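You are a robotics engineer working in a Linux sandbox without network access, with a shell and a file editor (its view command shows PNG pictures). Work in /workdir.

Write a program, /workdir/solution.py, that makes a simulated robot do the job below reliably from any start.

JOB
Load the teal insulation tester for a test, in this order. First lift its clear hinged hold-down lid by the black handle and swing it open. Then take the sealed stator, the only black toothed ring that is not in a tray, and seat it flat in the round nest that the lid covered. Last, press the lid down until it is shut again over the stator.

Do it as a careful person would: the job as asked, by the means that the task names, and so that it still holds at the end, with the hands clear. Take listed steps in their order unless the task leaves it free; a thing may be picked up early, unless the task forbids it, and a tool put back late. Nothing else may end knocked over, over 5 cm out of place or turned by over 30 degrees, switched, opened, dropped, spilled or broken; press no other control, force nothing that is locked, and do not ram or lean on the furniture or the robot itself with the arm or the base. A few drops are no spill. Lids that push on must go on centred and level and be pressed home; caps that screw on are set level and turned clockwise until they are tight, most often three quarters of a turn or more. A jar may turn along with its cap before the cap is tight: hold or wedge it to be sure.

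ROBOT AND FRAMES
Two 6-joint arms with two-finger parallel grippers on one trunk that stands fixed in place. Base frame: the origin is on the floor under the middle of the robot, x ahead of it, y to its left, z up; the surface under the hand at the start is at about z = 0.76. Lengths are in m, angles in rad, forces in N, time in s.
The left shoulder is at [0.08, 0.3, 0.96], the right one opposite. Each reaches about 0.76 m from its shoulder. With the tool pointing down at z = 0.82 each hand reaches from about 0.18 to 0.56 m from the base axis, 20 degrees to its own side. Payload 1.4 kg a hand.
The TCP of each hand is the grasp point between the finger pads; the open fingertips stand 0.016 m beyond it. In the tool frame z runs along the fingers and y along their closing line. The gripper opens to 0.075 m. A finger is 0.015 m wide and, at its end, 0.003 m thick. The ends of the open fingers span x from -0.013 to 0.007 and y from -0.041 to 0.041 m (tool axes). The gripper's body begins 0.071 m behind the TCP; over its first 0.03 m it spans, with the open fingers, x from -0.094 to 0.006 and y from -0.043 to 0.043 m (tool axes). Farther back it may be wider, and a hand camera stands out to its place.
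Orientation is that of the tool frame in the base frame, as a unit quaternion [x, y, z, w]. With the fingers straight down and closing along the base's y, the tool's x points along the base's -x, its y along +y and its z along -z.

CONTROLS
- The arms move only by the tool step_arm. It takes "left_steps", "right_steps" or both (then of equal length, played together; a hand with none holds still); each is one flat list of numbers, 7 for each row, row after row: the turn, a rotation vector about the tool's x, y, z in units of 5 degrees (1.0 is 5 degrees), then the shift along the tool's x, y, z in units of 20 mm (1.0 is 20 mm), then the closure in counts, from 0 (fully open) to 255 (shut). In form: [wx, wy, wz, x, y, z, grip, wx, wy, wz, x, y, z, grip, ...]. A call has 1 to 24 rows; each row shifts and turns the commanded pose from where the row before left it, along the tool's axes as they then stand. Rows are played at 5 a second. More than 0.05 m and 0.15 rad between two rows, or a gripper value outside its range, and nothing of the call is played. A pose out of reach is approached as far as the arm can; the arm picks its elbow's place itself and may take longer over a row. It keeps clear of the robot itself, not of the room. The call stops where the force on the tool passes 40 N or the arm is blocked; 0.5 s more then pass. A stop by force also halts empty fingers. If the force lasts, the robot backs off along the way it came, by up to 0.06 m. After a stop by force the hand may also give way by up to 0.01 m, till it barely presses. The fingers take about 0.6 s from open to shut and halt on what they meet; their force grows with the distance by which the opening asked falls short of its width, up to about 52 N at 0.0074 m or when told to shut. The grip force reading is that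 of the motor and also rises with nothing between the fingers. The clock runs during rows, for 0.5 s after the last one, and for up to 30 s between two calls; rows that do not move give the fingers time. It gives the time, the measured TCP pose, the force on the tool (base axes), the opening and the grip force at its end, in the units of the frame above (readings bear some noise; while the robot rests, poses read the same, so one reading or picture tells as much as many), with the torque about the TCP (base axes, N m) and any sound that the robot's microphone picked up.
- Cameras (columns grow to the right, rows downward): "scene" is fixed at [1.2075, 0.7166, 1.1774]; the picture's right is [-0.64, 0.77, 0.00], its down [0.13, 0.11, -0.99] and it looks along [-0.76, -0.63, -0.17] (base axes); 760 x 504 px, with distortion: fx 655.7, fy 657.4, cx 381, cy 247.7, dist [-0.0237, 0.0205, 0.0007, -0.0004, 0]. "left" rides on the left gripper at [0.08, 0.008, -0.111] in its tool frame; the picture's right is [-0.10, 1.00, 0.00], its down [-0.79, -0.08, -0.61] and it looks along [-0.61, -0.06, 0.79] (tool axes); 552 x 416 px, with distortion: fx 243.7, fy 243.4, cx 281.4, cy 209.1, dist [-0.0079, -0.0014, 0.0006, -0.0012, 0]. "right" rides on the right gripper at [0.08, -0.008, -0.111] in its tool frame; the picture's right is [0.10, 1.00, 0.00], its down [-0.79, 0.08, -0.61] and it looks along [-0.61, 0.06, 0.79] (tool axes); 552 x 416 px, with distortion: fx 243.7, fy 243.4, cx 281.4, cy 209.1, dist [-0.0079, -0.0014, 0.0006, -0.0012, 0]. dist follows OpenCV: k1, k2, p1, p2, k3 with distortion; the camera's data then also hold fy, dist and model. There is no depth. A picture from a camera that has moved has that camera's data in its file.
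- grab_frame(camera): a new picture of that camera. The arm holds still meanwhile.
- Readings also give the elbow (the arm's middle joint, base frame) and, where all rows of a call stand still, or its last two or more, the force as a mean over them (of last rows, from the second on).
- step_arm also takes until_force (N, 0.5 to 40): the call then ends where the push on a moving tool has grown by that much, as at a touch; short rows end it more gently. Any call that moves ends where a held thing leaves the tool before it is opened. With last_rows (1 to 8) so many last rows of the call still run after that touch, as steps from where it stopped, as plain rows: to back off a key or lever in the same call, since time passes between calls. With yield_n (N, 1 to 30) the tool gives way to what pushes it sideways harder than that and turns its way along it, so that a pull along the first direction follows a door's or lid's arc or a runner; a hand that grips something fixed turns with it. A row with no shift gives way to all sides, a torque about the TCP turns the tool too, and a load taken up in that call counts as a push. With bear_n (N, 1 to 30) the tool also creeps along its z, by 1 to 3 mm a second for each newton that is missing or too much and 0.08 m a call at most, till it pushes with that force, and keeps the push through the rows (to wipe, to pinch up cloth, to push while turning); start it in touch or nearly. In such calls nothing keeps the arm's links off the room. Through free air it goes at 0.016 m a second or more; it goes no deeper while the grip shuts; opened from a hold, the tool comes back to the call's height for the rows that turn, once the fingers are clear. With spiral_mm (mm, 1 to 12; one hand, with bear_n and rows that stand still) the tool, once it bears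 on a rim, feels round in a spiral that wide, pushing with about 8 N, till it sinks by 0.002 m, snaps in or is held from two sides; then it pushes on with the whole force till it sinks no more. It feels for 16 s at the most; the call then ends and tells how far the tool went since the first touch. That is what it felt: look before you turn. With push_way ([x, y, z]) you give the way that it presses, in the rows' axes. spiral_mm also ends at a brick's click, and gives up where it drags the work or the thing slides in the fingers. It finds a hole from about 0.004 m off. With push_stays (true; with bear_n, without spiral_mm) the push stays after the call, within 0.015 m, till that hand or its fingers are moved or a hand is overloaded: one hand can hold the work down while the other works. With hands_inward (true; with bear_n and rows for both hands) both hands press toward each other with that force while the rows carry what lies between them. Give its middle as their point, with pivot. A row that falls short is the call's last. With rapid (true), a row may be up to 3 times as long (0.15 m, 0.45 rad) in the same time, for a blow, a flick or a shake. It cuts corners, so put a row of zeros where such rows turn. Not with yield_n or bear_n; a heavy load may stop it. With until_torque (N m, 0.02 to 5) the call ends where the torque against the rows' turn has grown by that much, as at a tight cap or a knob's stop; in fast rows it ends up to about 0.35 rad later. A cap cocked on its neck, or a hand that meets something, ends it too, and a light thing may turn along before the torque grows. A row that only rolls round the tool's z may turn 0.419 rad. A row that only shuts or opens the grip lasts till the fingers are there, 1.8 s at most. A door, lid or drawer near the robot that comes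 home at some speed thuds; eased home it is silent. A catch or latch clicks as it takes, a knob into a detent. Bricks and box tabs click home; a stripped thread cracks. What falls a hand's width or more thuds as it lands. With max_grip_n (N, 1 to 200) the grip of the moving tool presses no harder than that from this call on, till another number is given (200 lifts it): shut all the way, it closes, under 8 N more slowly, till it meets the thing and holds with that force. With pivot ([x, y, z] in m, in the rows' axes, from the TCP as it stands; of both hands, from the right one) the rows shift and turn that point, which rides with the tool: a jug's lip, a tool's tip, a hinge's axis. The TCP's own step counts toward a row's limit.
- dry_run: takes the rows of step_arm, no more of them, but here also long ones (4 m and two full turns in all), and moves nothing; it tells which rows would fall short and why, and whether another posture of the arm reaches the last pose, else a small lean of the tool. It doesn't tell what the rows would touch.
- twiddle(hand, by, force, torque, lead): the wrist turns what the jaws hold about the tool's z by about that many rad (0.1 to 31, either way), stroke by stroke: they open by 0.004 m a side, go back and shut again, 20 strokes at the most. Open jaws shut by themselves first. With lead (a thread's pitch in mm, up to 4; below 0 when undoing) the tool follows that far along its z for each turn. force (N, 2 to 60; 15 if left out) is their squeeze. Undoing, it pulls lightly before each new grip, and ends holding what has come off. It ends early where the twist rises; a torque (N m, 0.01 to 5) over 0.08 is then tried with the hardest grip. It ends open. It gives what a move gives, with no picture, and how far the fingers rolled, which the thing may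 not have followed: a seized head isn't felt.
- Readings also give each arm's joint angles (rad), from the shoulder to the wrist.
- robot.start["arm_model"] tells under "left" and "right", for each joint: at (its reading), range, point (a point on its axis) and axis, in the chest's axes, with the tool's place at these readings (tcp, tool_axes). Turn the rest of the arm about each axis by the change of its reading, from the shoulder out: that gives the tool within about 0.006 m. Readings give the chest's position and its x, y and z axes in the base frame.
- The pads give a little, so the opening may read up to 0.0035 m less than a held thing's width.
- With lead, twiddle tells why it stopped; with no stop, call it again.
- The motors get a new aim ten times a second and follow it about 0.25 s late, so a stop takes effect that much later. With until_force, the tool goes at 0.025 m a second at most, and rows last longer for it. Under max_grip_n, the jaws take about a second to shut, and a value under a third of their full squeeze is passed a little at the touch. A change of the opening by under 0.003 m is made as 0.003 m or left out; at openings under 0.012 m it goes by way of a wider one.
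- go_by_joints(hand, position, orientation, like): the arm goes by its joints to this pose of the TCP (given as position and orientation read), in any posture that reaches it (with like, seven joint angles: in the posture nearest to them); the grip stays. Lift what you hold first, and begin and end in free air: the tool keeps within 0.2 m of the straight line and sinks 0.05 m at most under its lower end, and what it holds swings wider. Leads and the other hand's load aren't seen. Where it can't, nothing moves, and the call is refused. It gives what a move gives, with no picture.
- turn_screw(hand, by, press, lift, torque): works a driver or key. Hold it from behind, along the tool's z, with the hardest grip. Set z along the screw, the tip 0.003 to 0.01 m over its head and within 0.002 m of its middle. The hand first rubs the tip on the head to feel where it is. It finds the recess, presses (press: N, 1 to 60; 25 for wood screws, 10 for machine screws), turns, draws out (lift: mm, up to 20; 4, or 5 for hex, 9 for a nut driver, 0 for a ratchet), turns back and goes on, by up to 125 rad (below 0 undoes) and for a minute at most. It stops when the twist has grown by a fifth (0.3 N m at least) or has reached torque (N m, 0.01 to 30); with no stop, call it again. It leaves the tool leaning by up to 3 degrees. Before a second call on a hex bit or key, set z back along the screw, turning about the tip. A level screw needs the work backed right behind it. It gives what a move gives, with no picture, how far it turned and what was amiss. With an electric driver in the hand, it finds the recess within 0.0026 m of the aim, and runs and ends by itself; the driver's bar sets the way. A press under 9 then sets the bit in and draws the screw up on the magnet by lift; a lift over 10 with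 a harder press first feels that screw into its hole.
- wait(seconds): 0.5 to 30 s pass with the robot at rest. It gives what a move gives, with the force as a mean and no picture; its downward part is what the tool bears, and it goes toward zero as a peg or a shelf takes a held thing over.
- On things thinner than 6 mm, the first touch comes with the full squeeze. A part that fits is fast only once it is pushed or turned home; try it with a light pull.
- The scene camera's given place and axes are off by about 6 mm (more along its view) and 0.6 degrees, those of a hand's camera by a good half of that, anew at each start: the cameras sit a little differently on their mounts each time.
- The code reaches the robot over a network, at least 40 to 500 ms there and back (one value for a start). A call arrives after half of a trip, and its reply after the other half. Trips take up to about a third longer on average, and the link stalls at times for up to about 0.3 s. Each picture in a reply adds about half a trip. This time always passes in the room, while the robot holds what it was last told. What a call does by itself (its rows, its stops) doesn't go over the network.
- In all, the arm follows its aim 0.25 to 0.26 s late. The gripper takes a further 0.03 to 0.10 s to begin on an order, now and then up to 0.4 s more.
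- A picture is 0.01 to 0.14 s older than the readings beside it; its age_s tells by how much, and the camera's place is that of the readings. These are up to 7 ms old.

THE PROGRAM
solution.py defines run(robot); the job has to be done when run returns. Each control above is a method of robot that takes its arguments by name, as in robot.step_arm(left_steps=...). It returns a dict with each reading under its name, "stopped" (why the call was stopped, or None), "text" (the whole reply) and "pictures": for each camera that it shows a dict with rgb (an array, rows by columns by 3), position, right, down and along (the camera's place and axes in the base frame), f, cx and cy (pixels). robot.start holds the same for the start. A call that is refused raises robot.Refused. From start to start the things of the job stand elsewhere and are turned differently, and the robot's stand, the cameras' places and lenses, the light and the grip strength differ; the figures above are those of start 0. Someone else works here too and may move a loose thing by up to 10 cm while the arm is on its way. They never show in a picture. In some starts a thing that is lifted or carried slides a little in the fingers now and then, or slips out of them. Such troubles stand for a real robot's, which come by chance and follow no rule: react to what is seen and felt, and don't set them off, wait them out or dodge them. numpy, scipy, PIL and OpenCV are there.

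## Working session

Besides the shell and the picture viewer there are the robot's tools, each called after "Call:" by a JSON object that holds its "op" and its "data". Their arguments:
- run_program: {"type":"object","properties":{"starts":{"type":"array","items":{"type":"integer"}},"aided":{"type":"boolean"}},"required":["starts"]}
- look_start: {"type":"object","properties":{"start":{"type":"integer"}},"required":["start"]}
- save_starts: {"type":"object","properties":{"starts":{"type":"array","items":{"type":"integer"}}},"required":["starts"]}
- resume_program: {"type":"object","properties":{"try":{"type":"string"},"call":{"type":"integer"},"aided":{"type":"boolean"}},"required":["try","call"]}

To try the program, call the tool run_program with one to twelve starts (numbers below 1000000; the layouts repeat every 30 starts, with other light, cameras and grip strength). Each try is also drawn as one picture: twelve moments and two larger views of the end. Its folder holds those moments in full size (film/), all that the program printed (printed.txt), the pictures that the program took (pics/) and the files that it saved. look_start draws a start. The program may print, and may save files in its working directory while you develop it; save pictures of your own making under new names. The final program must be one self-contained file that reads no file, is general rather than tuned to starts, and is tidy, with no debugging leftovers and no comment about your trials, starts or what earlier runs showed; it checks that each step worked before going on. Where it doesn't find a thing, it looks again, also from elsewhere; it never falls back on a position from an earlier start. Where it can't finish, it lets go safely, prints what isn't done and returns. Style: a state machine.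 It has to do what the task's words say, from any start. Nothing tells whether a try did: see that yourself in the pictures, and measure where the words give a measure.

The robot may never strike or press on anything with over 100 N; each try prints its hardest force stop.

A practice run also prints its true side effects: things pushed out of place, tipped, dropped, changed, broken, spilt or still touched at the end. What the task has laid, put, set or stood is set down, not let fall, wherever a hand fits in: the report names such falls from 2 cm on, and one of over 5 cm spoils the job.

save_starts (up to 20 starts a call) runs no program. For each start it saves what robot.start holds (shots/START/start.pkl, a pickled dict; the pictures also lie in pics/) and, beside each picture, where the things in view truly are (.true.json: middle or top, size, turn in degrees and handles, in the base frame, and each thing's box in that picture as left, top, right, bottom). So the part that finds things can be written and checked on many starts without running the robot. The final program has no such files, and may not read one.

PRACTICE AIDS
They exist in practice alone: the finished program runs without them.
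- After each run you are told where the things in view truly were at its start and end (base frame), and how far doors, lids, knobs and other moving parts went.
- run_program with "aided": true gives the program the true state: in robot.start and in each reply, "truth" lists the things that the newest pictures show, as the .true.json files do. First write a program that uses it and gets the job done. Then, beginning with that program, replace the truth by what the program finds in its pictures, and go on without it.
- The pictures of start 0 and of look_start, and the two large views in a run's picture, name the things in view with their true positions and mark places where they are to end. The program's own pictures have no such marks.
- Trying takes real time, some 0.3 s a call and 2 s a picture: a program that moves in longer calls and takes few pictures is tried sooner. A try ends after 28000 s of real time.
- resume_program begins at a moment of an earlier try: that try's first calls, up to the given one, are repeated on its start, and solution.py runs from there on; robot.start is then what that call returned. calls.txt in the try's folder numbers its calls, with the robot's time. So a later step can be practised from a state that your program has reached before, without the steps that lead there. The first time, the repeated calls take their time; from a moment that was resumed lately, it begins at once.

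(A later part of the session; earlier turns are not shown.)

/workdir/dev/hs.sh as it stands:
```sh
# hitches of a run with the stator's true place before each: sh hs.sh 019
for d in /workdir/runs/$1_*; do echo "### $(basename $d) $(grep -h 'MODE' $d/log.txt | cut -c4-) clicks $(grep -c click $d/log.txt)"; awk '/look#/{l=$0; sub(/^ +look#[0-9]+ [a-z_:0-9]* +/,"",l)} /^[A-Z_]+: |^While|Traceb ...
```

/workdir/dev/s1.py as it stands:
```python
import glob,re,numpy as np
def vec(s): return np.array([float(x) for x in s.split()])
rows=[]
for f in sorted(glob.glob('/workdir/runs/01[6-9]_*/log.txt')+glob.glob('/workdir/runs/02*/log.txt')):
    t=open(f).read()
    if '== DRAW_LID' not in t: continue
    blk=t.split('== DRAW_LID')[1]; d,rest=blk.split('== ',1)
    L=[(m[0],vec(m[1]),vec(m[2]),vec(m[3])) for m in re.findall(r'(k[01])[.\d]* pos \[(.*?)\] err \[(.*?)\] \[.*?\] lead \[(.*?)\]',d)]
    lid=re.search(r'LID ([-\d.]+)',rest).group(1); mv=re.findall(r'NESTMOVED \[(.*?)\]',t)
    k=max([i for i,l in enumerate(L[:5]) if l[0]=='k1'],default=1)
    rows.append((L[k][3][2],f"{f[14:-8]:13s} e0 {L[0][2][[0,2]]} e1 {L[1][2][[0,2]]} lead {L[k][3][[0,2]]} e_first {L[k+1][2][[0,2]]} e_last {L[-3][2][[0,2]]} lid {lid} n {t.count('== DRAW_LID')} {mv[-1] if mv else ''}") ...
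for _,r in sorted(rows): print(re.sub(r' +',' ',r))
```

Call:
{"op": "run_program", "data": {"starts": [160,161,162,163,164,165,166,167,168,169,170,171], "aided": true}}

```text
start 160: the program ran to its end; ended at 190 s after 155 calls; force stops 0; side effects: none; picture: runs/020_start160/film.png
truly, at the start (base frame, m): tester lid middle [0.492, 0.015, 0.847], turned to -0.0 degrees (shut 0.0, open 95.0); sealed stator middle [0.24, -0.169, 0.773], turned -38.0 degrees; tester nest top [0.495, 0.015, 0.812], turned -90.0 degrees; ink pad middle [0.435, 0.315, 0.768], turned -90.0 degrees; marker pen middle [0.42, 0.185, 0.769], turned -8.0 degrees; rubber stamp middle [0.26, 0.34, 0.799], turned -86.0 degrees; test button middle [0.46, -0.13, 0.814], slid to -0.0 (shut 0.0, open 0.004); drip pan middle [0.477, -0.44, 0.768], turned -88.0 degrees; pad of batch slips middle [0.275, 0.19, 0.764], turned -86.0 degrees; nozzle cap middle [0.47, -0.5, 0.784], turned -90.0 degrees; rag middle [0.28, -0.472, 0.769], its own corners [[0.2, -0.461, 0.761], [0.206, -0.547, 0.77], [0.368, -0.463, 0.766], [0.347, -0.409, 0.76]], 58% lying open; tester power switch middle [0.508, -0.08, 0.822], turned to -0.0 degrees (shut 0.0, open 50.0); insulation tester cord middle [0.633, 0.22, 0.769]; contact pad middle [0.495, 0.015, 0.837], slid to -0.0 (shut 0.0, open 0.003); parts brush middle [0.67, -0.4, 0.777], turned -82.0 degrees; solvent spray middle [0.705, -0.265, 0.895], turned -82.0 degrees
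truly, at the end (base frame, m): tester lid middle [0.492, 0.015, 0.847], turned to -0.0 degrees (shut 0.0, open 95.0); sealed stator middle [0.494, 0.016, 0.825], turned 40.0 degrees; tester nest top [0.495, 0.015, 0.812], turned -90.0 degrees; rag middle [0.28, -0.472, 0.769], its own corners [[0.2, -0.461, 0.761], [0.206, -0.547, 0.77], [0.368, -0.463, 0.766], [0.347, -0.409, 0.76]], 58% lying open; rubber stamp middle [0.26, 0.34, 0.799], turned -86.0 degrees; ink pad middle [0.435, 0.315, 0.768], turned -90.0 degrees; grooved block middle [0.26, -0.508, 0.765], turned -63.0 degrees; nozzle cap middle [0.47, -0.5, 0.784], turned -90.0 degrees; drip pan middle [0.477, -0.44, 0.768], turned -88.0 degrees; marker pen middle [0.42, 0.185, 0.769], turned -8.0 degrees; pad of batch slips middle [0.275, 0.19, 0.764], turned -86.0 degrees; sealant tube middle [0.328, -0.635, 0.77], turned 122.0 degrees; insulation tester plug middle [0.66, 0.333, 0.835], turned 0.0 degrees; insulation tester cord middle [0.633, 0.22, 0.769]; contact pad middle [0.495, 0.015, 0.838], slid to 0.001 (shut 0.0, open 0.003); test button middle [0.46, -0.13, 0.814], slid to -0.0 (shut 0.0, open 0.004)
truly, parts that move: tester lid turns from 0 (shut) to 95 (open) degrees: -0 at the start, -0 to 95 on the way, -0 at the end; test button slides from 0 (shut) to 4 (open) mm: -0 at the start, -0 to -0 on the way, -0 at the end; tester power switch turns from 0 (shut) to 50 (open) degrees: -0 at the start, -0 to -0 on the way, -0 at the end; contact pad slides from 0 (shut) to 3 (open) mm: -0 at the start, -0 to 1 on the way, 1 at the end; solvent spray trigger turns from 0 (shut) to 20 (open) degrees: -0 at the start, -0 to -0 on the way, -0 at the end
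Done: the stator is seated and the lid is shut.

start 161: the program ran to its end; ended at 177 s after 157 calls; force stops 0; side effects: none; picture: runs/020_start161/film.png
truly, at the start (base frame, m): tester lid middle [0.542, 0.065, 0.847], turned to -0.0 degrees (shut 0.0, open 95.0); sealed stator middle [0.314, -0.145, 0.773], turned 14.0 degrees; tester nest top [0.545, 0.065, 0.812], turned -90.0 degrees; ink pad middle [0.485, 0.365, 0.768], turned -90.0 degrees; marker pen middle [0.47, 0.235, 0.769], turned -8.0 degrees; pad of batch slips middle [0.325, 0.24, 0.764], turned -86.0 degrees; rubber stamp middle [0.31, 0.39, 0.799], turned -86.0 degrees; rag middle [0.33, -0.422, 0.769], its own corners [[0.25, -0.411, 0.761], [0.256, -0.497, 0.77], [0.418, -0.413, 0.766], [0.397, -0.359, 0.76]], 58% lying open; drip pan middle [0.527, -0.39, 0.768], turned -88.0 degrees; grooved block middle [0.31, -0.458, 0.765], turned -63.0 degrees; nozzle cap middle [0.52, -0.45, 0.784], turned -90.0 degrees; test button middle [0.51, -0.08, 0.814], slid to -0.0 (shut 0.0, open 0.004); contact pad middle [0.545, 0.065, 0.837], slid to -0.0 (shut 0.0, open 0.003); insulation tester cord middle [0.683, 0.27, 0.769]; sealant tube middle [0.378, -0.585, 0.77], turned 122.0 degrees; tester power switch middle [0.558, -0.03, 0.822], turned to -0.0 degrees (shut 0.0, open 50.0)
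truly, at the end (base frame, m): tester lid middle [0.542, 0.065, 0.847], turned to -0.0 degrees (shut 0.0, open 95.0); sealed stator middle [0.545, 0.066, 0.825], turned 87.0 degrees; tester nest top [0.545, 0.065, 0.812], turned -90.0 degrees; rag middle [0.33, -0.422, 0.769], its own corners [[0.25, -0.411, 0.761], [0.256, -0.497, 0.77], [0.418, -0.413, 0.766], [0.397, -0.359, 0.76]], 58% lying open; grooved block middle [0.31, -0.458, 0.765], turned -63.0 degrees; rubber stamp middle [0.31, 0.39, 0.799], turned -86.0 degrees; pad of batch slips middle [0.325, 0.24, 0.764], turned -86.0 degrees; ink pad middle [0.485, 0.365, 0.768], turned -90.0 degrees; sealant tube middle [0.378, -0.585, 0.77], turned 122.0 degrees; marker pen middle [0.47, 0.235, 0.769], turned -8.0 degrees; nozzle cap middle [0.52, -0.45, 0.784], turned -90.0 degrees; drip pan middle [0.527, -0.39, 0.768], turned -88.0 degrees; bare stator middle [0.34, -0.754, 0.802], turned -90.0 degrees; contact pad middle [0.545, 0.065, 0.838], slid to 0.001 (shut 0.0, open 0.003); bare stator middle [0.338, -0.756, 0.774], turned -109.0 degrees; bare stator middle [0.448, -0.756, 0.774], turned -58.0 degrees
truly, parts that move: tester lid turns from 0 (shut) to 95 (open) degrees: -0 at the start, -0 to 95 on the way, -0 at the end; test button slides from 0 (shut) to 4 (open) mm: -0 at the start, -0 to -0 on the way, -0 at the end; contact pad slides from 0 (shut) to 3 (open) mm: -0 at the start, -0 to 1 on the way, 1 at the end; tester power switch turns from 0 (shut) to 50 (open) degrees: -0 at the start, -0 to -0 on the way, -0 at the end; solvent spray trigger turns from 0 (shut) to 20 (open) degrees: -0 at the start, -0 to -0 on the way, -0 at the end
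Done: the stator is seated and the lid is shut.

start 162: the program ran to its end; ended at 221 s after 210 calls; force stops 0; side effects: none; picture: runs/020_start162/film.png
truly, at the start (base frame, m): tester lid middle [0.592, 0.065, 0.847], turned to -0.0 degrees (shut 0.0, open 95.0); sealed stator middle [0.367, -0.08, 0.773], turned -42.0 degrees; tester nest top [0.595, 0.065, 0.812], turned -90.0 degrees; rubber stamp middle [0.36, 0.39, 0.799], turned -86.0 degrees; pad of batch slips middle [0.375, 0.24, 0.764], turned -86.0 degrees; rag middle [0.38, -0.422, 0.769], its own corners [[0.3, -0.411, 0.761], [0.306, -0.497, 0.77], [0.468, -0.413, 0.766], [0.447, -0.359, 0.76]], 58% lying open; ink pad middle [0.535, 0.365, 0.768], turned -90.0 degrees; marker pen middle [0.52, 0.235, 0.769], turned -8.0 degrees; grooved block middle [0.36, -0.458, 0.765], turned -63.0 degrees; drip pan middle [0.577, -0.39, 0.768], turned -88.0 degrees; nozzle cap middle [0.57, -0.45, 0.784], turned -90.0 degrees; test button middle [0.56, -0.08, 0.814], slid to -0.0 (shut 0.0, open 0.004); contact pad middle [0.595, 0.065, 0.837], slid to -0.0 (shut 0.0, open 0.003); sealant tube middle [0.428, -0.585, 0.77], turned 122.0 degrees; tester power switch middle [0.608, -0.03, 0.822], turned to -0.0 degrees (shut 0.0, open 50.0); insulation tester cord middle [0.733, 0.27, 0.769]
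truly, at the end (base frame, m): tester lid middle [0.591, 0.065, 0.847], turned to -0.0 degrees (shut 0.0, open 95.0); sealed stator middle [0.593, 0.065, 0.825], turned -6.0 degrees; tester nest top [0.595, 0.065, 0.812], turned -90.0 degrees; grooved block middle [0.36, -0.458, 0.765], turned -63.0 degrees; rag middle [0.38, -0.422, 0.769], its own corners [[0.3, -0.411, 0.761], [0.306, -0.497, 0.77], [0.468, -0.413, 0.766], [0.447, -0.359, 0.76]], 58% lying open; rubber stamp middle [0.36, 0.39, 0.799], turned -86.0 degrees; pad of batch slips middle [0.375, 0.24, 0.764], turned -86.0 degrees; sealant tube middle [0.428, -0.585, 0.77], turned 122.0 degrees; ink pad middle [0.535, 0.365, 0.768], turned -90.0 degrees; marker pen middle [0.52, 0.235, 0.769], turned -8.0 degrees; nozzle cap middle [0.57, -0.45, 0.784], turned -90.0 degrees; drip pan middle [0.577, -0.39, 0.768], turned -88.0 degrees; bare stator middle [0.39, -0.754, 0.802], turned -90.0 degrees; bare stator middle [0.388, -0.756, 0.774], turned -109.0 degrees; contact pad middle [0.595, 0.065, 0.838], slid to 0.001 (shut 0.0, open 0.003); bare stator middle [0.498, -0.756, 0.774], turned -58.0 degrees
truly, parts that move: tester lid turns from 0 (shut) to 95 (open) degrees: -0 at the start, -0 to 95 on the way, -0 at the end; test button slides from 0 (shut) to 4 (open) mm: -0 at the start, -0 to -0 on the way, -0 at the end; contact pad slides from 0 (shut) to 3 (open) mm: -0 at the start, -0 to 1 on the way, 1 at the end; tester power switch turns from 0 (shut) to 50 (open) degrees: -0 at the start, -0 to -0 on the way, -0 at the end; solvent spray trigger turns from 0 (shut) to 20 (open) degrees: -0 at the start, -0 to -0 on the way, -0 at the end
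Done: the stator is seated and the lid is shut.

start 163: the program ran to its end; ended at 224 s after 153 calls; force stops 0; side effects: none; picture: runs/020_start163/film.png
truly, at the start (base frame, m): tester lid middle [0.542, 0.065, 0.847], turned to -0.0 degrees (shut 0.0, open 95.0); sealed stator middle [0.294, -0.096, 0.773], turned -5.0 degrees; tester nest top [0.545, 0.065, 0.812], turned -90.0 degrees; ink pad middle [0.485, 0.365, 0.768], turned -90.0 degrees; marker pen middle [0.47, 0.235, 0.769], turned -8.0 degrees; pad of batch slips middle [0.325, 0.24, 0.764], turned -86.0 degrees; rubber stamp middle [0.31, 0.39, 0.799], turned -86.0 degrees; rag middle [0.33, -0.422, 0.769], its own corners [[0.25, -0.411, 0.761], [0.256, -0.497, 0.77], [0.418, -0.413, 0.766], [0.397, -0.359, 0.76]], 58% lying open; drip pan middle [0.527, -0.39, 0.768], turned -88.0 degrees; grooved block middle [0.31, -0.458, 0.765], turned -63.0 degrees; nozzle cap middle [0.52, -0.45, 0.784], turned -90.0 degrees; test button middle [0.51, -0.08, 0.814], slid to -0.0 (shut 0.0, open 0.004); contact pad middle [0.545, 0.065, 0.837], slid to -0.0 (shut 0.0, open 0.003); insulation tester cord middle [0.683, 0.27, 0.769]; sealant tube middle [0.378, -0.585, 0.77], turned 122.0 degrees; tester power switch middle [0.558, -0.03, 0.822], turned to -0.0 degrees (shut 0.0, open 50.0)
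truly, at the end (base frame, m): tester lid middle [0.542, 0.065, 0.847], turned to -0.0 degrees (shut 0.0, open 95.0); sealed stator middle [0.546, 0.065, 0.825], turned 42.0 degrees; tester nest top [0.545, 0.065, 0.812], turned -90.0 degrees; rag middle [0.33, -0.422, 0.769], its own corners [[0.25, -0.411, 0.761], [0.256, -0.497, 0.77], [0.418, -0.413, 0.766], [0.397, -0.359, 0.76]], 58% lying open; grooved block middle [0.31, -0.458, 0.765], turned -63.0 degrees; rubber stamp middle [0.31, 0.39, 0.799], turned -86.0 degrees; pad of batch slips middle [0.325, 0.24, 0.764], turned -86.0 degrees; sealant tube middle [0.378, -0.585, 0.77], turned 122.0 degrees; ink pad middle [0.485, 0.365, 0.768], turned -90.0 degrees; marker pen middle [0.47, 0.235, 0.769], turned -8.0 degrees; nozzle cap middle [0.52, -0.45, 0.784], turned -90.0 degrees; drip pan middle [0.527, -0.39, 0.768], turned -88.0 degrees; bare stator middle [0.34, -0.754, 0.802], turned -90.0 degrees; contact pad middle [0.545, 0.065, 0.838], slid to 0.001 (shut 0.0, open 0.003); bare stator middle [0.338, -0.756, 0.774], turned -109.0 degrees; bare stator middle [0.448, -0.756, 0.774], turned -58.0 degrees
truly, parts that move: tester lid turns from 0 (shut) to 95 (open) degrees: -0 at the start, -0 to 95 on the way, -0 at the end; test button slides from 0 (shut) to 4 (open) mm: -0 at the start, -0 to -0 on the way, -0 at the end; contact pad slides from 0 (shut) to 3 (open) mm: -0 at the start, -0 to 1 on the way, 1 at the end; tester power switch turns from 0 (shut) to 50 (open) degrees: -0 at the start, -0 to -0 on the way, -0 at the end; solvent spray trigger turns from 0 (shut) to 20 (open) degrees: -0 at the start, -0 to -0 on the way, -0 at the end
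Done: the stator is seated and the lid is shut.

start 164: the program ran to its end; ended at 191 s after 161 calls; force stops 0; side effects: none; picture: runs/020_start164/film.png
truly, at the start (base frame, m): tester lid middle [0.492, 0.065, 0.847], turned to -0.0 degrees (shut 0.0, open 95.0); sealed stator middle [0.235, -0.048, 0.773], turned -104.0 degrees; tester nest top [0.495, 0.065, 0.812], turned -90.0 degrees; marker pen middle [0.42, 0.235, 0.769], turned -8.0 degrees; ink pad middle [0.435, 0.365, 0.768], turned -90.0 degrees; drip pan middle [0.477, -0.39, 0.768], turned -88.0 degrees; pad of batch slips middle [0.275, 0.24, 0.764], turned -86.0 degrees; rubber stamp middle [0.26, 0.39, 0.799], turned -86.0 degrees; nozzle cap middle [0.47, -0.45, 0.784], turned -90.0 degrees; rag middle [0.28, -0.422, 0.769], its own corners [[0.2, -0.411, 0.761], [0.206, -0.497, 0.77], [0.368, -0.413, 0.766], [0.347, -0.359, 0.76]], 58% lying open; test button middle [0.46, -0.08, 0.814], slid to -0.0 (shut 0.0, open 0.004); contact pad middle [0.495, 0.065, 0.837], slid to -0.0 (shut 0.0, open 0.003); insulation tester cord middle [0.633, 0.27, 0.769]; parts brush middle [0.67, -0.35, 0.777], turned -82.0 degrees; tester power switch middle [0.508, -0.03, 0.822], turned to -0.0 degrees (shut 0.0, open 50.0); sealant tube middle [0.328, -0.585, 0.77], turned 122.0 degrees
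truly, at the end (base frame, m): tester lid middle [0.492, 0.065, 0.847], turned to -0.0 degrees (shut 0.0, open 95.0); sealed stator middle [0.494, 0.065, 0.825], turned -7.0 degrees; tester nest top [0.495, 0.065, 0.812], turned -90.0 degrees; rag middle [0.28, -0.422, 0.769], its own corners [[0.2, -0.411, 0.761], [0.206, -0.497, 0.77], [0.368, -0.413, 0.766], [0.347, -0.359, 0.76]], 58% lying open; nozzle cap middle [0.47, -0.45, 0.784], turned -90.0 degrees; ink pad middle [0.435, 0.365, 0.768], turned -90.0 degrees; rubber stamp middle [0.26, 0.39, 0.799], turned -86.0 degrees; marker pen middle [0.42, 0.235, 0.769], turned -8.0 degrees; sealant tube middle [0.328, -0.585, 0.77], turned 122.0 degrees; pad of batch slips middle [0.275, 0.24, 0.764], turned -86.0 degrees; drip pan middle [0.477, -0.39, 0.768], turned -88.0 degrees; contact pad middle [0.495, 0.065, 0.838], slid to 0.001 (shut 0.0, open 0.003); insulation tester plug middle [0.66, 0.383, 0.835], turned 0.0 degrees; insulation tester cord middle [0.633, 0.27, 0.769]; bare stator middle [0.29, -0.754, 0.802], turned -90.0 degrees; bare stator middle [0.398, -0.756, 0.774], turned -58.0 degrees
truly, parts that move: tester lid turns from 0 (shut) to 95 (open) degrees: -0 at the start, -0 to 95 on the way, -0 at the end; test button slides from 0 (shut) to 4 (open) mm: -0 at the start, -0 to -0 on the way, -0 at the end; contact pad slides from 0 (shut) to 3 (open) mm: -0 at the start, -0 to 1 on the way, 1 at the end; tester power switch turns from 0 (shut) to 50 (open) degrees: -0 at the start, -0 to -0 on the way, -0 at the end
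Done: the stator is seated and the lid is shut.

start 165: the program ran to its end; ended at 230 s after 171 calls; force stops 0; side effects: none; picture: runs/020_start165/film.png
truly, at the start (base frame, m): tester lid middle [0.542, 0.065, 0.847], turned to -0.0 degrees (shut 0.0, open 95.0); sealed stator middle [0.342, -0.161, 0.773], turned -95.0 degrees; tester nest top [0.545, 0.065, 0.812], turned -90.0 degrees; pad of batch slips middle [0.325, 0.24, 0.764], turned -86.0 degrees; ink pad middle [0.485, 0.365, 0.768], turned -90.0 degrees; rubber stamp middle [0.31, 0.39, 0.799], turned -86.0 degrees; marker pen middle [0.47, 0.235, 0.769], turned -8.0 degrees; rag middle [0.33, -0.422, 0.769], its own corners [[0.25, -0.411, 0.761], [0.256, -0.497, 0.77], [0.418, -0.413, 0.766], [0.397, -0.359, 0.76]], 58% lying open; drip pan middle [0.527, -0.39, 0.768], turned -88.0 degrees; grooved block middle [0.31, -0.458, 0.765], turned -63.0 degrees; nozzle cap middle [0.52, -0.45, 0.784], turned -90.0 degrees; test button middle [0.51, -0.08, 0.814], slid to -0.0 (shut 0.0, open 0.004); contact pad middle [0.545, 0.065, 0.837], slid to -0.0 (shut 0.0, open 0.003); sealant tube middle [0.378, -0.585, 0.77], turned 122.0 degrees; insulation tester cord middle [0.683, 0.27, 0.769]; tester power switch middle [0.558, -0.03, 0.822], turned to -0.0 degrees (shut 0.0, open 50.0)
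truly, at the end (base frame, m): tester lid middle [0.542, 0.065, 0.847], turned to -0.0 degrees (shut 0.0, open 95.0); sealed stator middle [0.545, 0.066, 0.825], turned -49.0 degrees; tester nest top [0.545, 0.065, 0.812], turned -90.0 degrees; rag middle [0.33, -0.422, 0.769], its own corners [[0.25, -0.411, 0.761], [0.256, -0.497, 0.77], [0.418, -0.413, 0.766], [0.397, -0.359, 0.76]], 58% lying open; grooved block middle [0.31, -0.458, 0.765], turned -63.0 degrees; rubber stamp middle [0.31, 0.39, 0.799], turned -86.0 degrees; pad of batch slips middle [0.325, 0.24, 0.764], turned -86.0 degrees; ink pad middle [0.485, 0.365, 0.768], turned -90.0 degrees; marker pen middle [0.47, 0.235, 0.769], turned -8.0 degrees; sealant tube middle [0.378, -0.585, 0.77], turned 122.0 degrees; nozzle cap middle [0.52, -0.45, 0.784], turned -90.0 degrees; drip pan middle [0.527, -0.39, 0.768], turned -88.0 degrees; contact pad middle [0.545, 0.065, 0.838], slid to 0.001 (shut 0.0, open 0.003); bare stator middle [0.34, -0.754, 0.802], turned -90.0 degrees; bare stator middle [0.338, -0.756, 0.774], turned -109.0 degrees; bare stator middle [0.448, -0.756, 0.774], turned -58.0 degrees
truly, parts that move: tester lid turns from 0 (shut) to 95 (open) degrees: -0 at the start, -0 to 95 on the way, -0 at the end; test button slides from 0 (shut) to 4 (open) mm: -0 at the start, -0 to -0 on the way, -0 at the end; contact pad slides from 0 (shut) to 3 (open) mm: -0 at the start, -0 to 1 on the way, 1 at the end; tester power switch turns from 0 (shut) to 50 (open) degrees: -0 at the start, -0 to -0 on the way, -0 at the end; solvent spray trigger turns from 0 (shut) to 20 (open) degrees: -0 at the start, -0 to -0 on the way, -0 at the end
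Done: the stator is seated and the lid is shut.

start 166: the program ran to its end; ended at 211 s after 207 calls; force stops 0; side effects: none; picture: runs/020_start166/film.png
truly, at the start (base frame, m): tester lid middle [0.592, 0.065, 0.847], turned to -0.0 degrees (shut 0.0, open 95.0); sealed stator middle [0.445, 0.022, 0.773], turned -168.0 degrees; tester nest top [0.595, 0.065, 0.812], turned -90.0 degrees; rubber stamp middle [0.36, 0.39, 0.799], turned -86.0 degrees; pad of batch slips middle [0.375, 0.24, 0.764], turned -86.0 degrees; rag middle [0.38, -0.422, 0.769], its own corners [[0.3, -0.411, 0.761], [0.306, -0.497, 0.77], [0.468, -0.413, 0.766], [0.447, -0.359, 0.76]], 58% lying open; ink pad middle [0.535, 0.365, 0.768], turned -90.0 degrees; marker pen middle [0.52, 0.235, 0.769], turned -8.0 degrees; grooved block middle [0.36, -0.458, 0.765], turned -63.0 degrees; drip pan middle [0.577, -0.39, 0.768], turned -88.0 degrees; test button middle [0.56, -0.08, 0.814], slid to -0.0 (shut 0.0, open 0.004); sealant tube middle [0.428, -0.585, 0.77], turned 122.0 degrees; contact pad middle [0.595, 0.065, 0.837], slid to -0.0 (shut 0.0, open 0.003); tester power switch middle [0.608, -0.03, 0.822], turned to -0.0 degrees (shut 0.0, open 50.0); insulation tester cord middle [0.733, 0.27, 0.769]; insulation tester plug middle [0.76, 0.383, 0.835], turned 0.0 degrees
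truly, at the end (base frame, m): tester lid middle [0.592, 0.065, 0.847], turned to -0.0 degrees (shut 0.0, open 95.0); sealed stator middle [0.594, 0.065, 0.825], turned -141.0 degrees; tester nest top [0.595, 0.065, 0.812], turned -90.0 degrees; rubber stamp middle [0.36, 0.39, 0.799], turned -86.0 degrees; grooved block middle [0.36, -0.458, 0.765], turned -63.0 degrees; rag middle [0.38, -0.422, 0.769], its own corners [[0.3, -0.411, 0.761], [0.306, -0.497, 0.77], [0.468, -0.413, 0.766], [0.447, -0.359, 0.76]], 58% lying open; pad of batch slips middle [0.375, 0.24, 0.764], turned -86.0 degrees; sealant tube middle [0.428, -0.585, 0.77], turned 122.0 degrees; ink pad middle [0.535, 0.365, 0.768], turned -90.0 degrees; marker pen middle [0.52, 0.235, 0.769], turned -8.0 degrees; nozzle cap middle [0.57, -0.45, 0.784], turned -90.0 degrees; drip pan middle [0.577, -0.39, 0.768], turned -88.0 degrees; bare stator middle [0.39, -0.754, 0.802], turned -90.0 degrees; bare stator middle [0.388, -0.756, 0.774], turned -109.0 degrees; contact pad middle [0.595, 0.065, 0.838], slid to 0.001 (shut 0.0, open 0.003); bare stator middle [0.498, -0.756, 0.774], turned -58.0 degrees
truly, parts that move: tester lid turns from 0 (shut) to 95 (open) degrees: -0 at the start, -0 to 95 on the way, -0 at the end; test button slides from 0 (shut) to 4 (open) mm: -0 at the start, -0 to -0 on the way, -0 at the end; contact pad slides from 0 (shut) to 3 (open) mm: -0 at the start, -0 to 1 on the way, 1 at the end; tester power switch turns from 0 (shut) to 50 (open) degrees: -0 at the start, -0 to -0 on the way, -0 at the end; solvent spray trigger turns from 0 (shut) to 20 (open) degrees: -0 at the start, -0 to -0 on the way, -0 at the end
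Done: the stator is seated and the lid is shut.

start 167: the program ran to its end; ended at 248 s after 164 calls; force stops 0; side effects: none; picture: runs/020_start167/film.png
truly, at the start (base frame, m): tester lid middle [0.592, 0.015, 0.847], turned to -0.0 degrees (shut 0.0, open 95.0); sealed stator middle [0.376, -0.17, 0.773], turned -134.0 degrees; tester nest top [0.595, 0.015, 0.812], turned -90.0 degrees; rubber stamp middle [0.36, 0.34, 0.799], turned -86.0 degrees; pad of batch slips middle [0.375, 0.19, 0.764], turned -86.0 degrees; ink pad middle [0.535, 0.315, 0.768], turned -90.0 degrees; marker pen middle [0.52, 0.185, 0.769], turned -8.0 degrees; rag middle [0.38, -0.472, 0.769], its own corners [[0.3, -0.461, 0.761], [0.306, -0.547, 0.77], [0.468, -0.463, 0.766], [0.447, -0.409, 0.76]], 58% lying open; grooved block middle [0.36, -0.508, 0.765], turned -63.0 degrees; test button middle [0.56, -0.13, 0.814], slid to -0.0 (shut 0.0, open 0.004); drip pan middle [0.577, -0.44, 0.768], turned -88.0 degrees; nozzle cap middle [0.57, -0.5, 0.784], turned -90.0 degrees; tester power switch middle [0.608, -0.08, 0.822], turned to -0.0 degrees (shut 0.0, open 50.0); contact pad middle [0.595, 0.015, 0.837], slid to -0.0 (shut 0.0, open 0.003); sealant tube middle [0.428, -0.635, 0.77], turned 122.0 degrees; insulation tester cord middle [0.733, 0.22, 0.769]
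truly, at the end (base frame, m): tester lid middle [0.592, 0.015, 0.847], turned to -0.0 degrees (shut 0.0, open 95.0); sealed stator middle [0.596, 0.015, 0.825], turned -96.0 degrees; tester nest top [0.595, 0.015, 0.812], turned -90.0 degrees; rubber stamp middle [0.36, 0.34, 0.799], turned -86.0 degrees; rag middle [0.38, -0.472, 0.769], its own corners [[0.3, -0.461, 0.761], [0.306, -0.547, 0.77], [0.468, -0.463, 0.766], [0.447, -0.409, 0.76]], 58% lying open; grooved block middle [0.36, -0.508, 0.765], turned -63.0 degrees; pad of batch slips middle [0.375, 0.19, 0.764], turned -86.0 degrees; ink pad middle [0.535, 0.315, 0.768], turned -90.0 degrees; sealant tube middle [0.428, -0.635, 0.77], turned 122.0 degrees; marker pen middle [0.52, 0.185, 0.769], turned -8.0 degrees; nozzle cap middle [0.57, -0.5, 0.784], turned -90.0 degrees; drip pan middle [0.577, -0.44, 0.768], turned -88.0 degrees; bare stator middle [0.39, -0.804, 0.802], turned -90.0 degrees; bare stator middle [0.388, -0.806, 0.774], turned -109.0 degrees; contact pad middle [0.595, 0.015, 0.838], slid to 0.001 (shut 0.0, open 0.003); insulation tester plug middle [0.76, 0.333, 0.835], turned 0.0 degrees
truly, parts that move: tester lid turns from 0 (shut) to 95 (open) degrees: -0 at the start, -0 to 95 on the way, -0 at the end; test button slides from 0 (shut) to 4 (open) mm: -0 at the start, -0 to -0 on the way, -0 at the end; tester power switch turns from 0 (shut) to 50 (open) degrees: -0 at the start, -0 to -0 on the way, -0 at the end; contact pad slides from 0 (shut) to 3 (open) mm: -0 at the start, -0 to 1 on the way, 1 at the end; solvent spray trigger turns from 0 (shut) to 20 (open) degrees: -0 at the start, -0 to -0 on the way, -0 at the end
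Done: the stator is seated and the lid is shut.

start 168: the program ran to its end; ended at 172 s after 150 calls; force stops 0; side effects: none; picture: runs/020_start168/film.png
truly, at the start (base frame, m): tester lid middle [0.542, 0.115, 0.847], turned to -0.0 degrees (shut 0.0, open 95.0); sealed stator middle [0.31, 0.008, 0.773], turned -53.0 degrees; tester nest top [0.545, 0.115, 0.812], turned -90.0 degrees; marker pen middle [0.47, 0.285, 0.769], turned -8.0 degrees; pad of batch slips middle [0.325, 0.29, 0.764], turned -86.0 degrees; rag middle [0.33, -0.372, 0.769], its own corners [[0.25, -0.361, 0.761], [0.256, -0.447, 0.77], [0.418, -0.363, 0.766], [0.397, -0.309, 0.76]], 58% lying open; drip pan middle [0.527, -0.34, 0.768], turned -88.0 degrees; grooved block middle [0.31, -0.408, 0.765], turned -63.0 degrees; ink pad middle [0.485, 0.415, 0.768], turned -90.0 degrees; nozzle cap middle [0.52, -0.4, 0.784], turned -90.0 degrees; rubber stamp middle [0.31, 0.44, 0.799], turned -86.0 degrees; contact pad middle [0.545, 0.115, 0.837], slid to -0.0 (shut 0.0, open 0.003); sealant tube middle [0.378, -0.535, 0.77], turned 122.0 degrees; test button middle [0.51, -0.03, 0.814], slid to -0.0 (shut 0.0, open 0.004); insulation tester cord middle [0.683, 0.32, 0.769]; insulation tester middle [0.58, 0.06, 0.827], turned -90.0 degrees
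truly, at the end (base frame, m): tester lid middle [0.542, 0.115, 0.847], turned to -0.0 degrees (shut 0.0, open 95.0); sealed stator middle [0.545, 0.115, 0.825], turned -6.0 degrees; tester nest top [0.545, 0.115, 0.812], turned -90.0 degrees; grooved block middle [0.31, -0.408, 0.765], turned -63.0 degrees; rag middle [0.33, -0.372, 0.769], its own corners [[0.25, -0.361, 0.761], [0.256, -0.447, 0.77], [0.418, -0.363, 0.766], [0.397, -0.309, 0.76]], 58% lying open; pad of batch slips middle [0.325, 0.29, 0.764], turned -86.0 degrees; sealant tube middle [0.378, -0.535, 0.77], turned 122.0 degrees; marker pen middle [0.47, 0.285, 0.769], turned -8.0 degrees; rubber stamp middle [0.31, 0.44, 0.799], turned -86.0 degrees; ink pad middle [0.485, 0.415, 0.768], turned -90.0 degrees; nozzle cap middle [0.52, -0.4, 0.784], turned -90.0 degrees; contact pad middle [0.545, 0.115, 0.838], slid to 0.001 (shut 0.0, open 0.003); drip pan middle [0.527, -0.34, 0.768], turned -88.0 degrees; bare stator middle [0.34, -0.704, 0.802], turned -90.0 degrees; bare stator middle [0.338, -0.706, 0.774], turned -109.0 degrees; bare stator middle [0.448, -0.706, 0.774], turned -58.0 degrees
truly, parts that move: tester lid turns from 0 (shut) to 95 (open) degrees: -0 at the start, -0 to 95 on the way, -0 at the end; contact pad slides from 0 (shut) to 3 (open) mm: -0 at the start, -0 to 1 on the way, 1 at the end; test button slides from 0 (shut) to 4 (open) mm: -0 at the start, -0 to -0 on the way, -0 at the end; tester power switch turns from 0 (shut) to 50 (open) degrees: -0 at the start, -0 to -0 on the way, -0 at the end; solvent spray trigger turns from 0 (shut) to 20 (open) degrees: -0 at the start, -0 to -0 on the way, -0 at the end
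Done: the stator is seated and the lid is shut.

start 169: the program ran to its end; ended at 218 s after 154 calls; force stops 0; side effects: none; picture: runs/020_start169/film.png
truly, at the start (base frame, m): tester lid middle [0.492, 0.115, 0.847], turned to -0.0 degrees (shut 0.0, open 95.0); sealed stator middle [0.258, 0.076, 0.773], turned -8.0 degrees; tester nest top [0.495, 0.115, 0.812], turned -90.0 degrees; marker pen middle [0.42, 0.285, 0.769], turned -8.0 degrees; drip pan middle [0.477, -0.34, 0.768], turned -88.0 degrees; nozzle cap middle [0.47, -0.4, 0.784], turned -90.0 degrees; ink pad middle [0.435, 0.415, 0.768], turned -90.0 degrees; pad of batch slips middle [0.275, 0.29, 0.764], turned -86.0 degrees; rag middle [0.28, -0.372, 0.769], its own corners [[0.2, -0.361, 0.761], [0.206, -0.447, 0.77], [0.368, -0.363, 0.766], [0.347, -0.309, 0.76]], 58% lying open; contact pad middle [0.495, 0.115, 0.837], slid to -0.0 (shut 0.0, open 0.003); rubber stamp middle [0.26, 0.44, 0.799], turned -86.0 degrees; insulation tester cord middle [0.633, 0.32, 0.769]; sealant tube middle [0.328, -0.535, 0.77], turned 122.0 degrees; test button middle [0.46, -0.03, 0.814], slid to -0.0 (shut 0.0, open 0.004); parts brush middle [0.67, -0.3, 0.777], turned -82.0 degrees; insulation tester middle [0.53, 0.06, 0.827], turned -90.0 degrees
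truly, at the end (base frame, m): tester lid middle [0.491, 0.115, 0.847], turned to -0.0 degrees (shut 0.0, open 95.0); sealed stator middle [0.494, 0.115, 0.825], turned 81.0 degrees; sealant tube middle [0.328, -0.535, 0.77], turned 122.0 degrees; marker pen middle [0.42, 0.285, 0.769], turned -8.0 degrees; rag middle [0.28, -0.372, 0.769], its own corners [[0.2, -0.361, 0.761], [0.206, -0.447, 0.77], [0.368, -0.363, 0.766], [0.347, -0.309, 0.76]], 58% lying open; nozzle cap middle [0.47, -0.4, 0.784], turned -90.0 degrees; pad of batch slips middle [0.275, 0.29, 0.764], turned -86.0 degrees; ink pad middle [0.435, 0.415, 0.768], turned -90.0 degrees; rubber stamp middle [0.26, 0.44, 0.799], turned -86.0 degrees; drip pan middle [0.477, -0.34, 0.768], turned -88.0 degrees; contact pad middle [0.495, 0.115, 0.838], slid to 0.001 (shut 0.0, open 0.003); bare stator middle [0.29, -0.704, 0.802], turned -90.0 degrees; bare stator middle [0.398, -0.706, 0.774], turned -58.0 degrees; bare stator middle [0.288, -0.706, 0.774], turned -109.0 degrees; bare stator middle [0.51, -0.705, 0.802], turned 160.0 degrees; insulation tester cord middle [0.632, 0.321, 0.769]
truly, parts that move: tester lid turns from 0 (shut) to 95 (open) degrees: -0 at the start, -0 to 95 on the way, -0 at the end; contact pad slides from 0 (shut) to 3 (open) mm: -0 at the start, -0 to 1 on the way, 1 at the end; test button slides from 0 (shut) to 4 (open) mm: -0 at the start, -0 to -0 on the way, -0 at the end; tester power switch turns from 0 (shut) to 50 (open) degrees: -0 at the start, -0 to -0 on the way, -0 at the end; solvent spray trigger turns from 0 (shut) to 20 (open) degrees: -0 at the start, -0 to -0 on the way, -0 at the end
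Done: the stator is seated and the lid is shut.

start 170: the program ran to its end; ended at 209 s after 163 calls; force stops 0; side effects: none; picture: runs/020_start170/film.png
truly, at the start (base frame, m): tester lid middle [0.592, 0.065, 0.847], turned to -0.0 degrees (shut 0.0, open 95.0); sealed stator middle [0.427, -0.059, 0.773], turned -137.0 degrees; tester nest top [0.595, 0.065, 0.812], turned -90.0 degrees; pad of batch slips middle [0.375, 0.24, 0.764], turned -86.0 degrees; rubber stamp middle [0.36, 0.39, 0.799], turned -86.0 degrees; rag middle [0.38, -0.422, 0.769], its own corners [[0.3, -0.411, 0.761], [0.306, -0.497, 0.77], [0.468, -0.413, 0.766], [0.447, -0.359, 0.76]], 58% lying open; ink pad middle [0.535, 0.365, 0.768], turned -90.0 degrees; marker pen middle [0.52, 0.235, 0.769], turned -8.0 degrees; grooved block middle [0.36, -0.458, 0.765], turned -63.0 degrees; drip pan middle [0.577, -0.39, 0.768], turned -88.0 degrees; test button middle [0.56, -0.08, 0.814], slid to -0.0 (shut 0.0, open 0.004); contact pad middle [0.595, 0.065, 0.837], slid to -0.0 (shut 0.0, open 0.003); sealant tube middle [0.428, -0.585, 0.77], turned 122.0 degrees; tester power switch middle [0.608, -0.03, 0.822], turned to -0.0 degrees (shut 0.0, open 50.0); insulation tester cord middle [0.733, 0.27, 0.769]; parts brush middle [0.77, -0.35, 0.777], turned -82.0 degrees
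truly, at the end (base frame, m): tester lid middle [0.592, 0.065, 0.847], turned to -0.0 degrees (shut 0.0, open 95.0); sealed stator middle [0.596, 0.065, 0.825], turned -94.0 degrees; tester nest top [0.595, 0.065, 0.812], turned -90.0 degrees; rubber stamp middle [0.36, 0.39, 0.799], turned -86.0 degrees; rag middle [0.38, -0.422, 0.769], its own corners [[0.3, -0.411, 0.761], [0.306, -0.497, 0.77], [0.468, -0.413, 0.766], [0.447, -0.359, 0.76]], 58% lying open; grooved block middle [0.36, -0.458, 0.765], turned -63.0 degrees; pad of batch slips middle [0.375, 0.24, 0.764], turned -86.0 degrees; sealant tube middle [0.428, -0.585, 0.77], turned 122.0 degrees; ink pad middle [0.535, 0.365, 0.768], turned -90.0 degrees; marker pen middle [0.52, 0.235, 0.769], turned -8.0 degrees; nozzle cap middle [0.57, -0.45, 0.784], turned -90.0 degrees; drip pan middle [0.577, -0.39, 0.768], turned -88.0 degrees; bare stator middle [0.39, -0.754, 0.802], turned -90.0 degrees; bare stator middle [0.388, -0.756, 0.774], turned -109.0 degrees; contact pad middle [0.595, 0.065, 0.838], slid to 0.001 (shut 0.0, open 0.003); bare stator middle [0.498, -0.756, 0.774], turned -58.0 degrees
truly, parts that move: tester lid turns from 0 (shut) to 95 (open) degrees: -0 at the start, -0 to 95 on the way, -0 at the end; test button slides from 0 (shut) to 4 (open) mm: -0 at the start, -0 to -0 on the way, -0 at the end; contact pad slides from 0 (shut) to 3 (open) mm: -0 at the start, -0 to 1 on the way, 1 at the end; tester power switch turns from 0 (shut) to 50 (open) degrees: -0 at the start, -0 to -0 on the way, -0 at the end; solvent spray trigger turns from 0 (shut) to 20 (open) degrees: -0 at the start, -0 to -0 on the way, -0 at the end
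Done: the stator is seated and the lid is shut.

start 171: the program ran to its end; ended at 198 s after 153 calls; force stops 0; side effects: none; picture: runs/020_start171/film.png
truly, at the start (base frame, m): tester lid middle [0.542, 0.065, 0.847], turned to -0.0 degrees (shut 0.0, open 95.0); sealed stator middle [0.294, -0.195, 0.773], turned 180.0 degrees; tester nest top [0.545, 0.065, 0.812], turned -90.0 degrees; ink pad middle [0.485, 0.365, 0.768], turned -90.0 degrees; pad of batch slips middle [0.325, 0.24, 0.764], turned -86.0 degrees; marker pen middle [0.47, 0.235, 0.769], turned -8.0 degrees; rubber stamp middle [0.31, 0.39, 0.799], turned -86.0 degrees; rag middle [0.33, -0.422, 0.769], its own corners [[0.25, -0.411, 0.761], [0.256, -0.497, 0.77], [0.418, -0.413, 0.766], [0.397, -0.359, 0.76]], 58% lying open; drip pan middle [0.527, -0.39, 0.768], turned -88.0 degrees; grooved block middle [0.31, -0.458, 0.765], turned -63.0 degrees; nozzle cap middle [0.52, -0.45, 0.784], turned -90.0 degrees; test button middle [0.51, -0.08, 0.814], slid to -0.0 (shut 0.0, open 0.004); contact pad middle [0.545, 0.065, 0.837], slid to -0.0 (shut 0.0, open 0.003); sealant tube middle [0.378, -0.585, 0.77], turned 122.0 degrees; insulation tester cord middle [0.683, 0.27, 0.769]; tester power switch middle [0.558, -0.03, 0.822], turned to -0.0 degrees (shut 0.0, open 50.0)
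truly, at the end (base frame, m): tester lid middle [0.542, 0.065, 0.847], turned to -0.0 degrees (shut 0.0, open 95.0); sealed stator middle [0.546, 0.066, 0.825], turned -139.0 degrees; tester nest top [0.545, 0.065, 0.812], turned -90.0 degrees; rag middle [0.33, -0.422, 0.769], its own corners [[0.25, -0.411, 0.761], [0.256, -0.497, 0.77], [0.418, -0.413, 0.766], [0.397, -0.359, 0.76]], 58% lying open; rubber stamp middle [0.31, 0.39, 0.799], turned -86.0 degrees; grooved block middle [0.31, -0.458, 0.765], turned -63.0 degrees; pad of batch slips middle [0.325, 0.24, 0.764], turned -86.0 degrees; ink pad middle [0.485, 0.365, 0.768], turned -90.0 degrees; sealant tube middle [0.378, -0.585, 0.77], turned 122.0 degrees; marker pen middle [0.47, 0.235, 0.769], turned -8.0 degrees; nozzle cap middle [0.52, -0.45, 0.784], turned -90.0 degrees; drip pan middle [0.527, -0.39, 0.768], turned -88.0 degrees; bare stator middle [0.34, -0.754, 0.802], turned -90.0 degrees; contact pad middle [0.545, 0.065, 0.838], slid to 0.001 (shut 0.0, open 0.003); bare stator middle [0.338, -0.756, 0.774], turned -109.0 degrees; bare stator middle [0.448, -0.756, 0.774], turned -58.0 degrees
truly, parts that move: tester lid turns from 0 (shut) to 95 (open) degrees: -0 at the start, -0 to 95 on the way, -0 at the end; test button slides from 0 (shut) to 4 (open) mm: -0 at the start, -0 to -0 on the way, -0 at the end; contact pad slides from 0 (shut) to 3 (open) mm: -0 at the start, -0 to 1 on the way, 1 at the end; tester power switch turns from 0 (shut) to 50 (open) degrees: -0 at the start, -0 to -0 on the way, -0 at the end
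Done: the stator is seated and the lid is shut.
```

```bash
cd /workdir/dev; sh hs.sh 020; python3 s1.py | grep 020; for s in 162 166; do grep -E "^==" ../runs/020_start$s/log.txt | tr '\n' ' '; echo; done
```

```text
### 020_start160  clicks 1
### 020_start161  clicks 1
   LIFT_LID: the left arm was stopped: stopped in row 1 (left hand): the arm was blocked; the  <LID -0.0 ST [-231. -210.  760.] yaw 14.0 tilt 0>
### 020_start162  clicks 1
   LIFT_LID: the left arm was stopped: stopped in row 2 (left hand): the arm was blocked; the  <LID -0.0 ST [-228. -145.  760.] yaw 3.0 tilt 0>
   GRASP_STATOR: the stator isn't where it was seen  <LID 95.0 ST [-198. -197.  760.] yaw 41.0 tilt 0>
   SEAT_STATOR: the left arm was stopped: stopped in row 6 (left hand): the held thing left t  <LID 95.0 ST [-195. -201.  782.] yaw 42.0 tilt 1>
### 020_start163  clicks 1
### 020_start164  clicks 1
### 020_start165  clicks 1
   LIFT_LID: the left arm was stopped: stopped in row 1 (left hand): the held thing left the   <LID -0.0 ST [-203. -226.  760.] yaw 40.0 tilt 0>
### 020_start166  clicks 1
   SEAT_STATOR: the stator doesn't sit in the fingers  <LID 95.0 ST [-152.  -11.  760.] yaw 32.0 tilt 1>
   While getting clear: the left arm was stopped: stopped in row 1 (left hand): the held thin  <LID 95.0 ST [-152.  -11.  760.] yaw 32.0 tilt 1>
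### 020_start167  clicks 1
   GRASP_STATOR: the stator isn't where it was seen  <LID 95.0 ST [-140. -126.  760.] yaw 44.0 tilt 0>
### 020_start168  clicks 1
### 020_start169  clicks 1
### 020_start170  clicks 1
   GRASP_STATOR: the stator isn't where it was seen  <LID 95.0 ST [-169.  -63.  760.] yaw 43.0 tilt 0>
### 020_start171  clicks 1
020_start166 e0 [-1.6 5.4] e1 [-0.7 9.5] lead [ 0.1 -9.7] e_first [ 8.8 27. ] e_last [3.1 1. ] lid 36.7 n 1 
020_start170 e0 [-4.2 1. ] e1 [-3.7 5.2] lead [ 0.5 -8.8] e_first [ 7.7 19.6] e_last [ 1. -4.4] lid 37.2 n 1 
020_start164 e0 [-1.4 1.9] e1 [-1.6 3.7] lead [ 0.2 -8.6] e_first [ 9.6 16.9] e_last [ 2.2 -3.2] lid 38.5 n 1 
020_start167 e0 [-4.2 1. ] e1 [-0.7 5.6] lead [-0. -7.8] e_first [ 8.5 22. ] e_last [2.8 5. ] lid 38.3 n 1 
020_start171 e0 [-2.9 0.1] e1 [-2.3 3.6] lead [ 1.8 -6.3] e_first [ 9.1 19.2] e_last [ 1. -6.2] lid 36.6 n 1 
020_start160 e0 [-0.9 2.2] e1 [-0.3 4.8] lead [-0.4 -5.4] e_first [12.1 23. ] e_last [ 2.2 -3.3] lid 35.8 n 1 
020_start169 e0 [0.4 0.5] e1 [-1.3 3.7] lead [ 1. -5.4] e_first [11.6 21.9] e_last [ 3.1 -2.5] lid 37.2 n 1 
020_start161 e0 [0.3 4.4] e1 [-1.4 3.7] lead [ 0. -4.3] e_first [11.7 21.4] e_last [ 5.3 -2.3] lid 38.2 n 1 
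020_start162 e0 [-1.5 7.5] e1 [-0.6 3.4] lead [0.2 0.1] e_first [ 8. 23.4] e_last [ 2.8 -4.3] lid 37.1 n 1 
020_start168 e0 [-3.1 1.7] e1 [-3.8 -3.4] lead [2.1 3.1] e_first [ 8. 10.6] e_last [ 2.6 -2.1] lid 42.7 n 1 
020_start165 e0 [-2.4 2.2] e1 [-2. -1.4] lead [0.9 6.4] e_first [ 8.1 11.1] e_last [ 0.4 -6.4] lid 39.8 n 1 
020_start163 e0 [0.2 4.7] e1 [0. 6.9] lead [0.6 9.6] e_first [11.3 23.3] e_last [ 2.9 -3. ] lid 35.9 n 1 
== FIND_TESTER == CHECK_OPEN == LIFT_LID == CHECK_OPEN == PUSH_LID == CHECK_OPEN == FIND_STATOR == GRASP_STATOR == FIND_STATOR == GRASP_STATOR == SEAT_STATOR == CHECK_SEAT == FIND_STATOR == GRASP_STATOR == SEAT_STATOR == CHECK_SEAT == CHECK_SHUT == DRAW_LID == CHECK_SHUT == PRESS_LID == CHECK_SHUT 
== FIND_TESTER == CHECK_OPEN == LIFT_LID == CHECK_OPEN == PUSH_LID == CHECK_OPEN == FIND_STATOR == GRASP_STATOR == SEAT_STATOR == CHECK_SEAT == FIND_STATOR == GRASP_STATOR == SEAT_STATOR == CHECK_SEAT == CHECK_SHUT == DRAW_LID == CHECK_SHUT == PRESS_LID == CHECK_SHUT 
```

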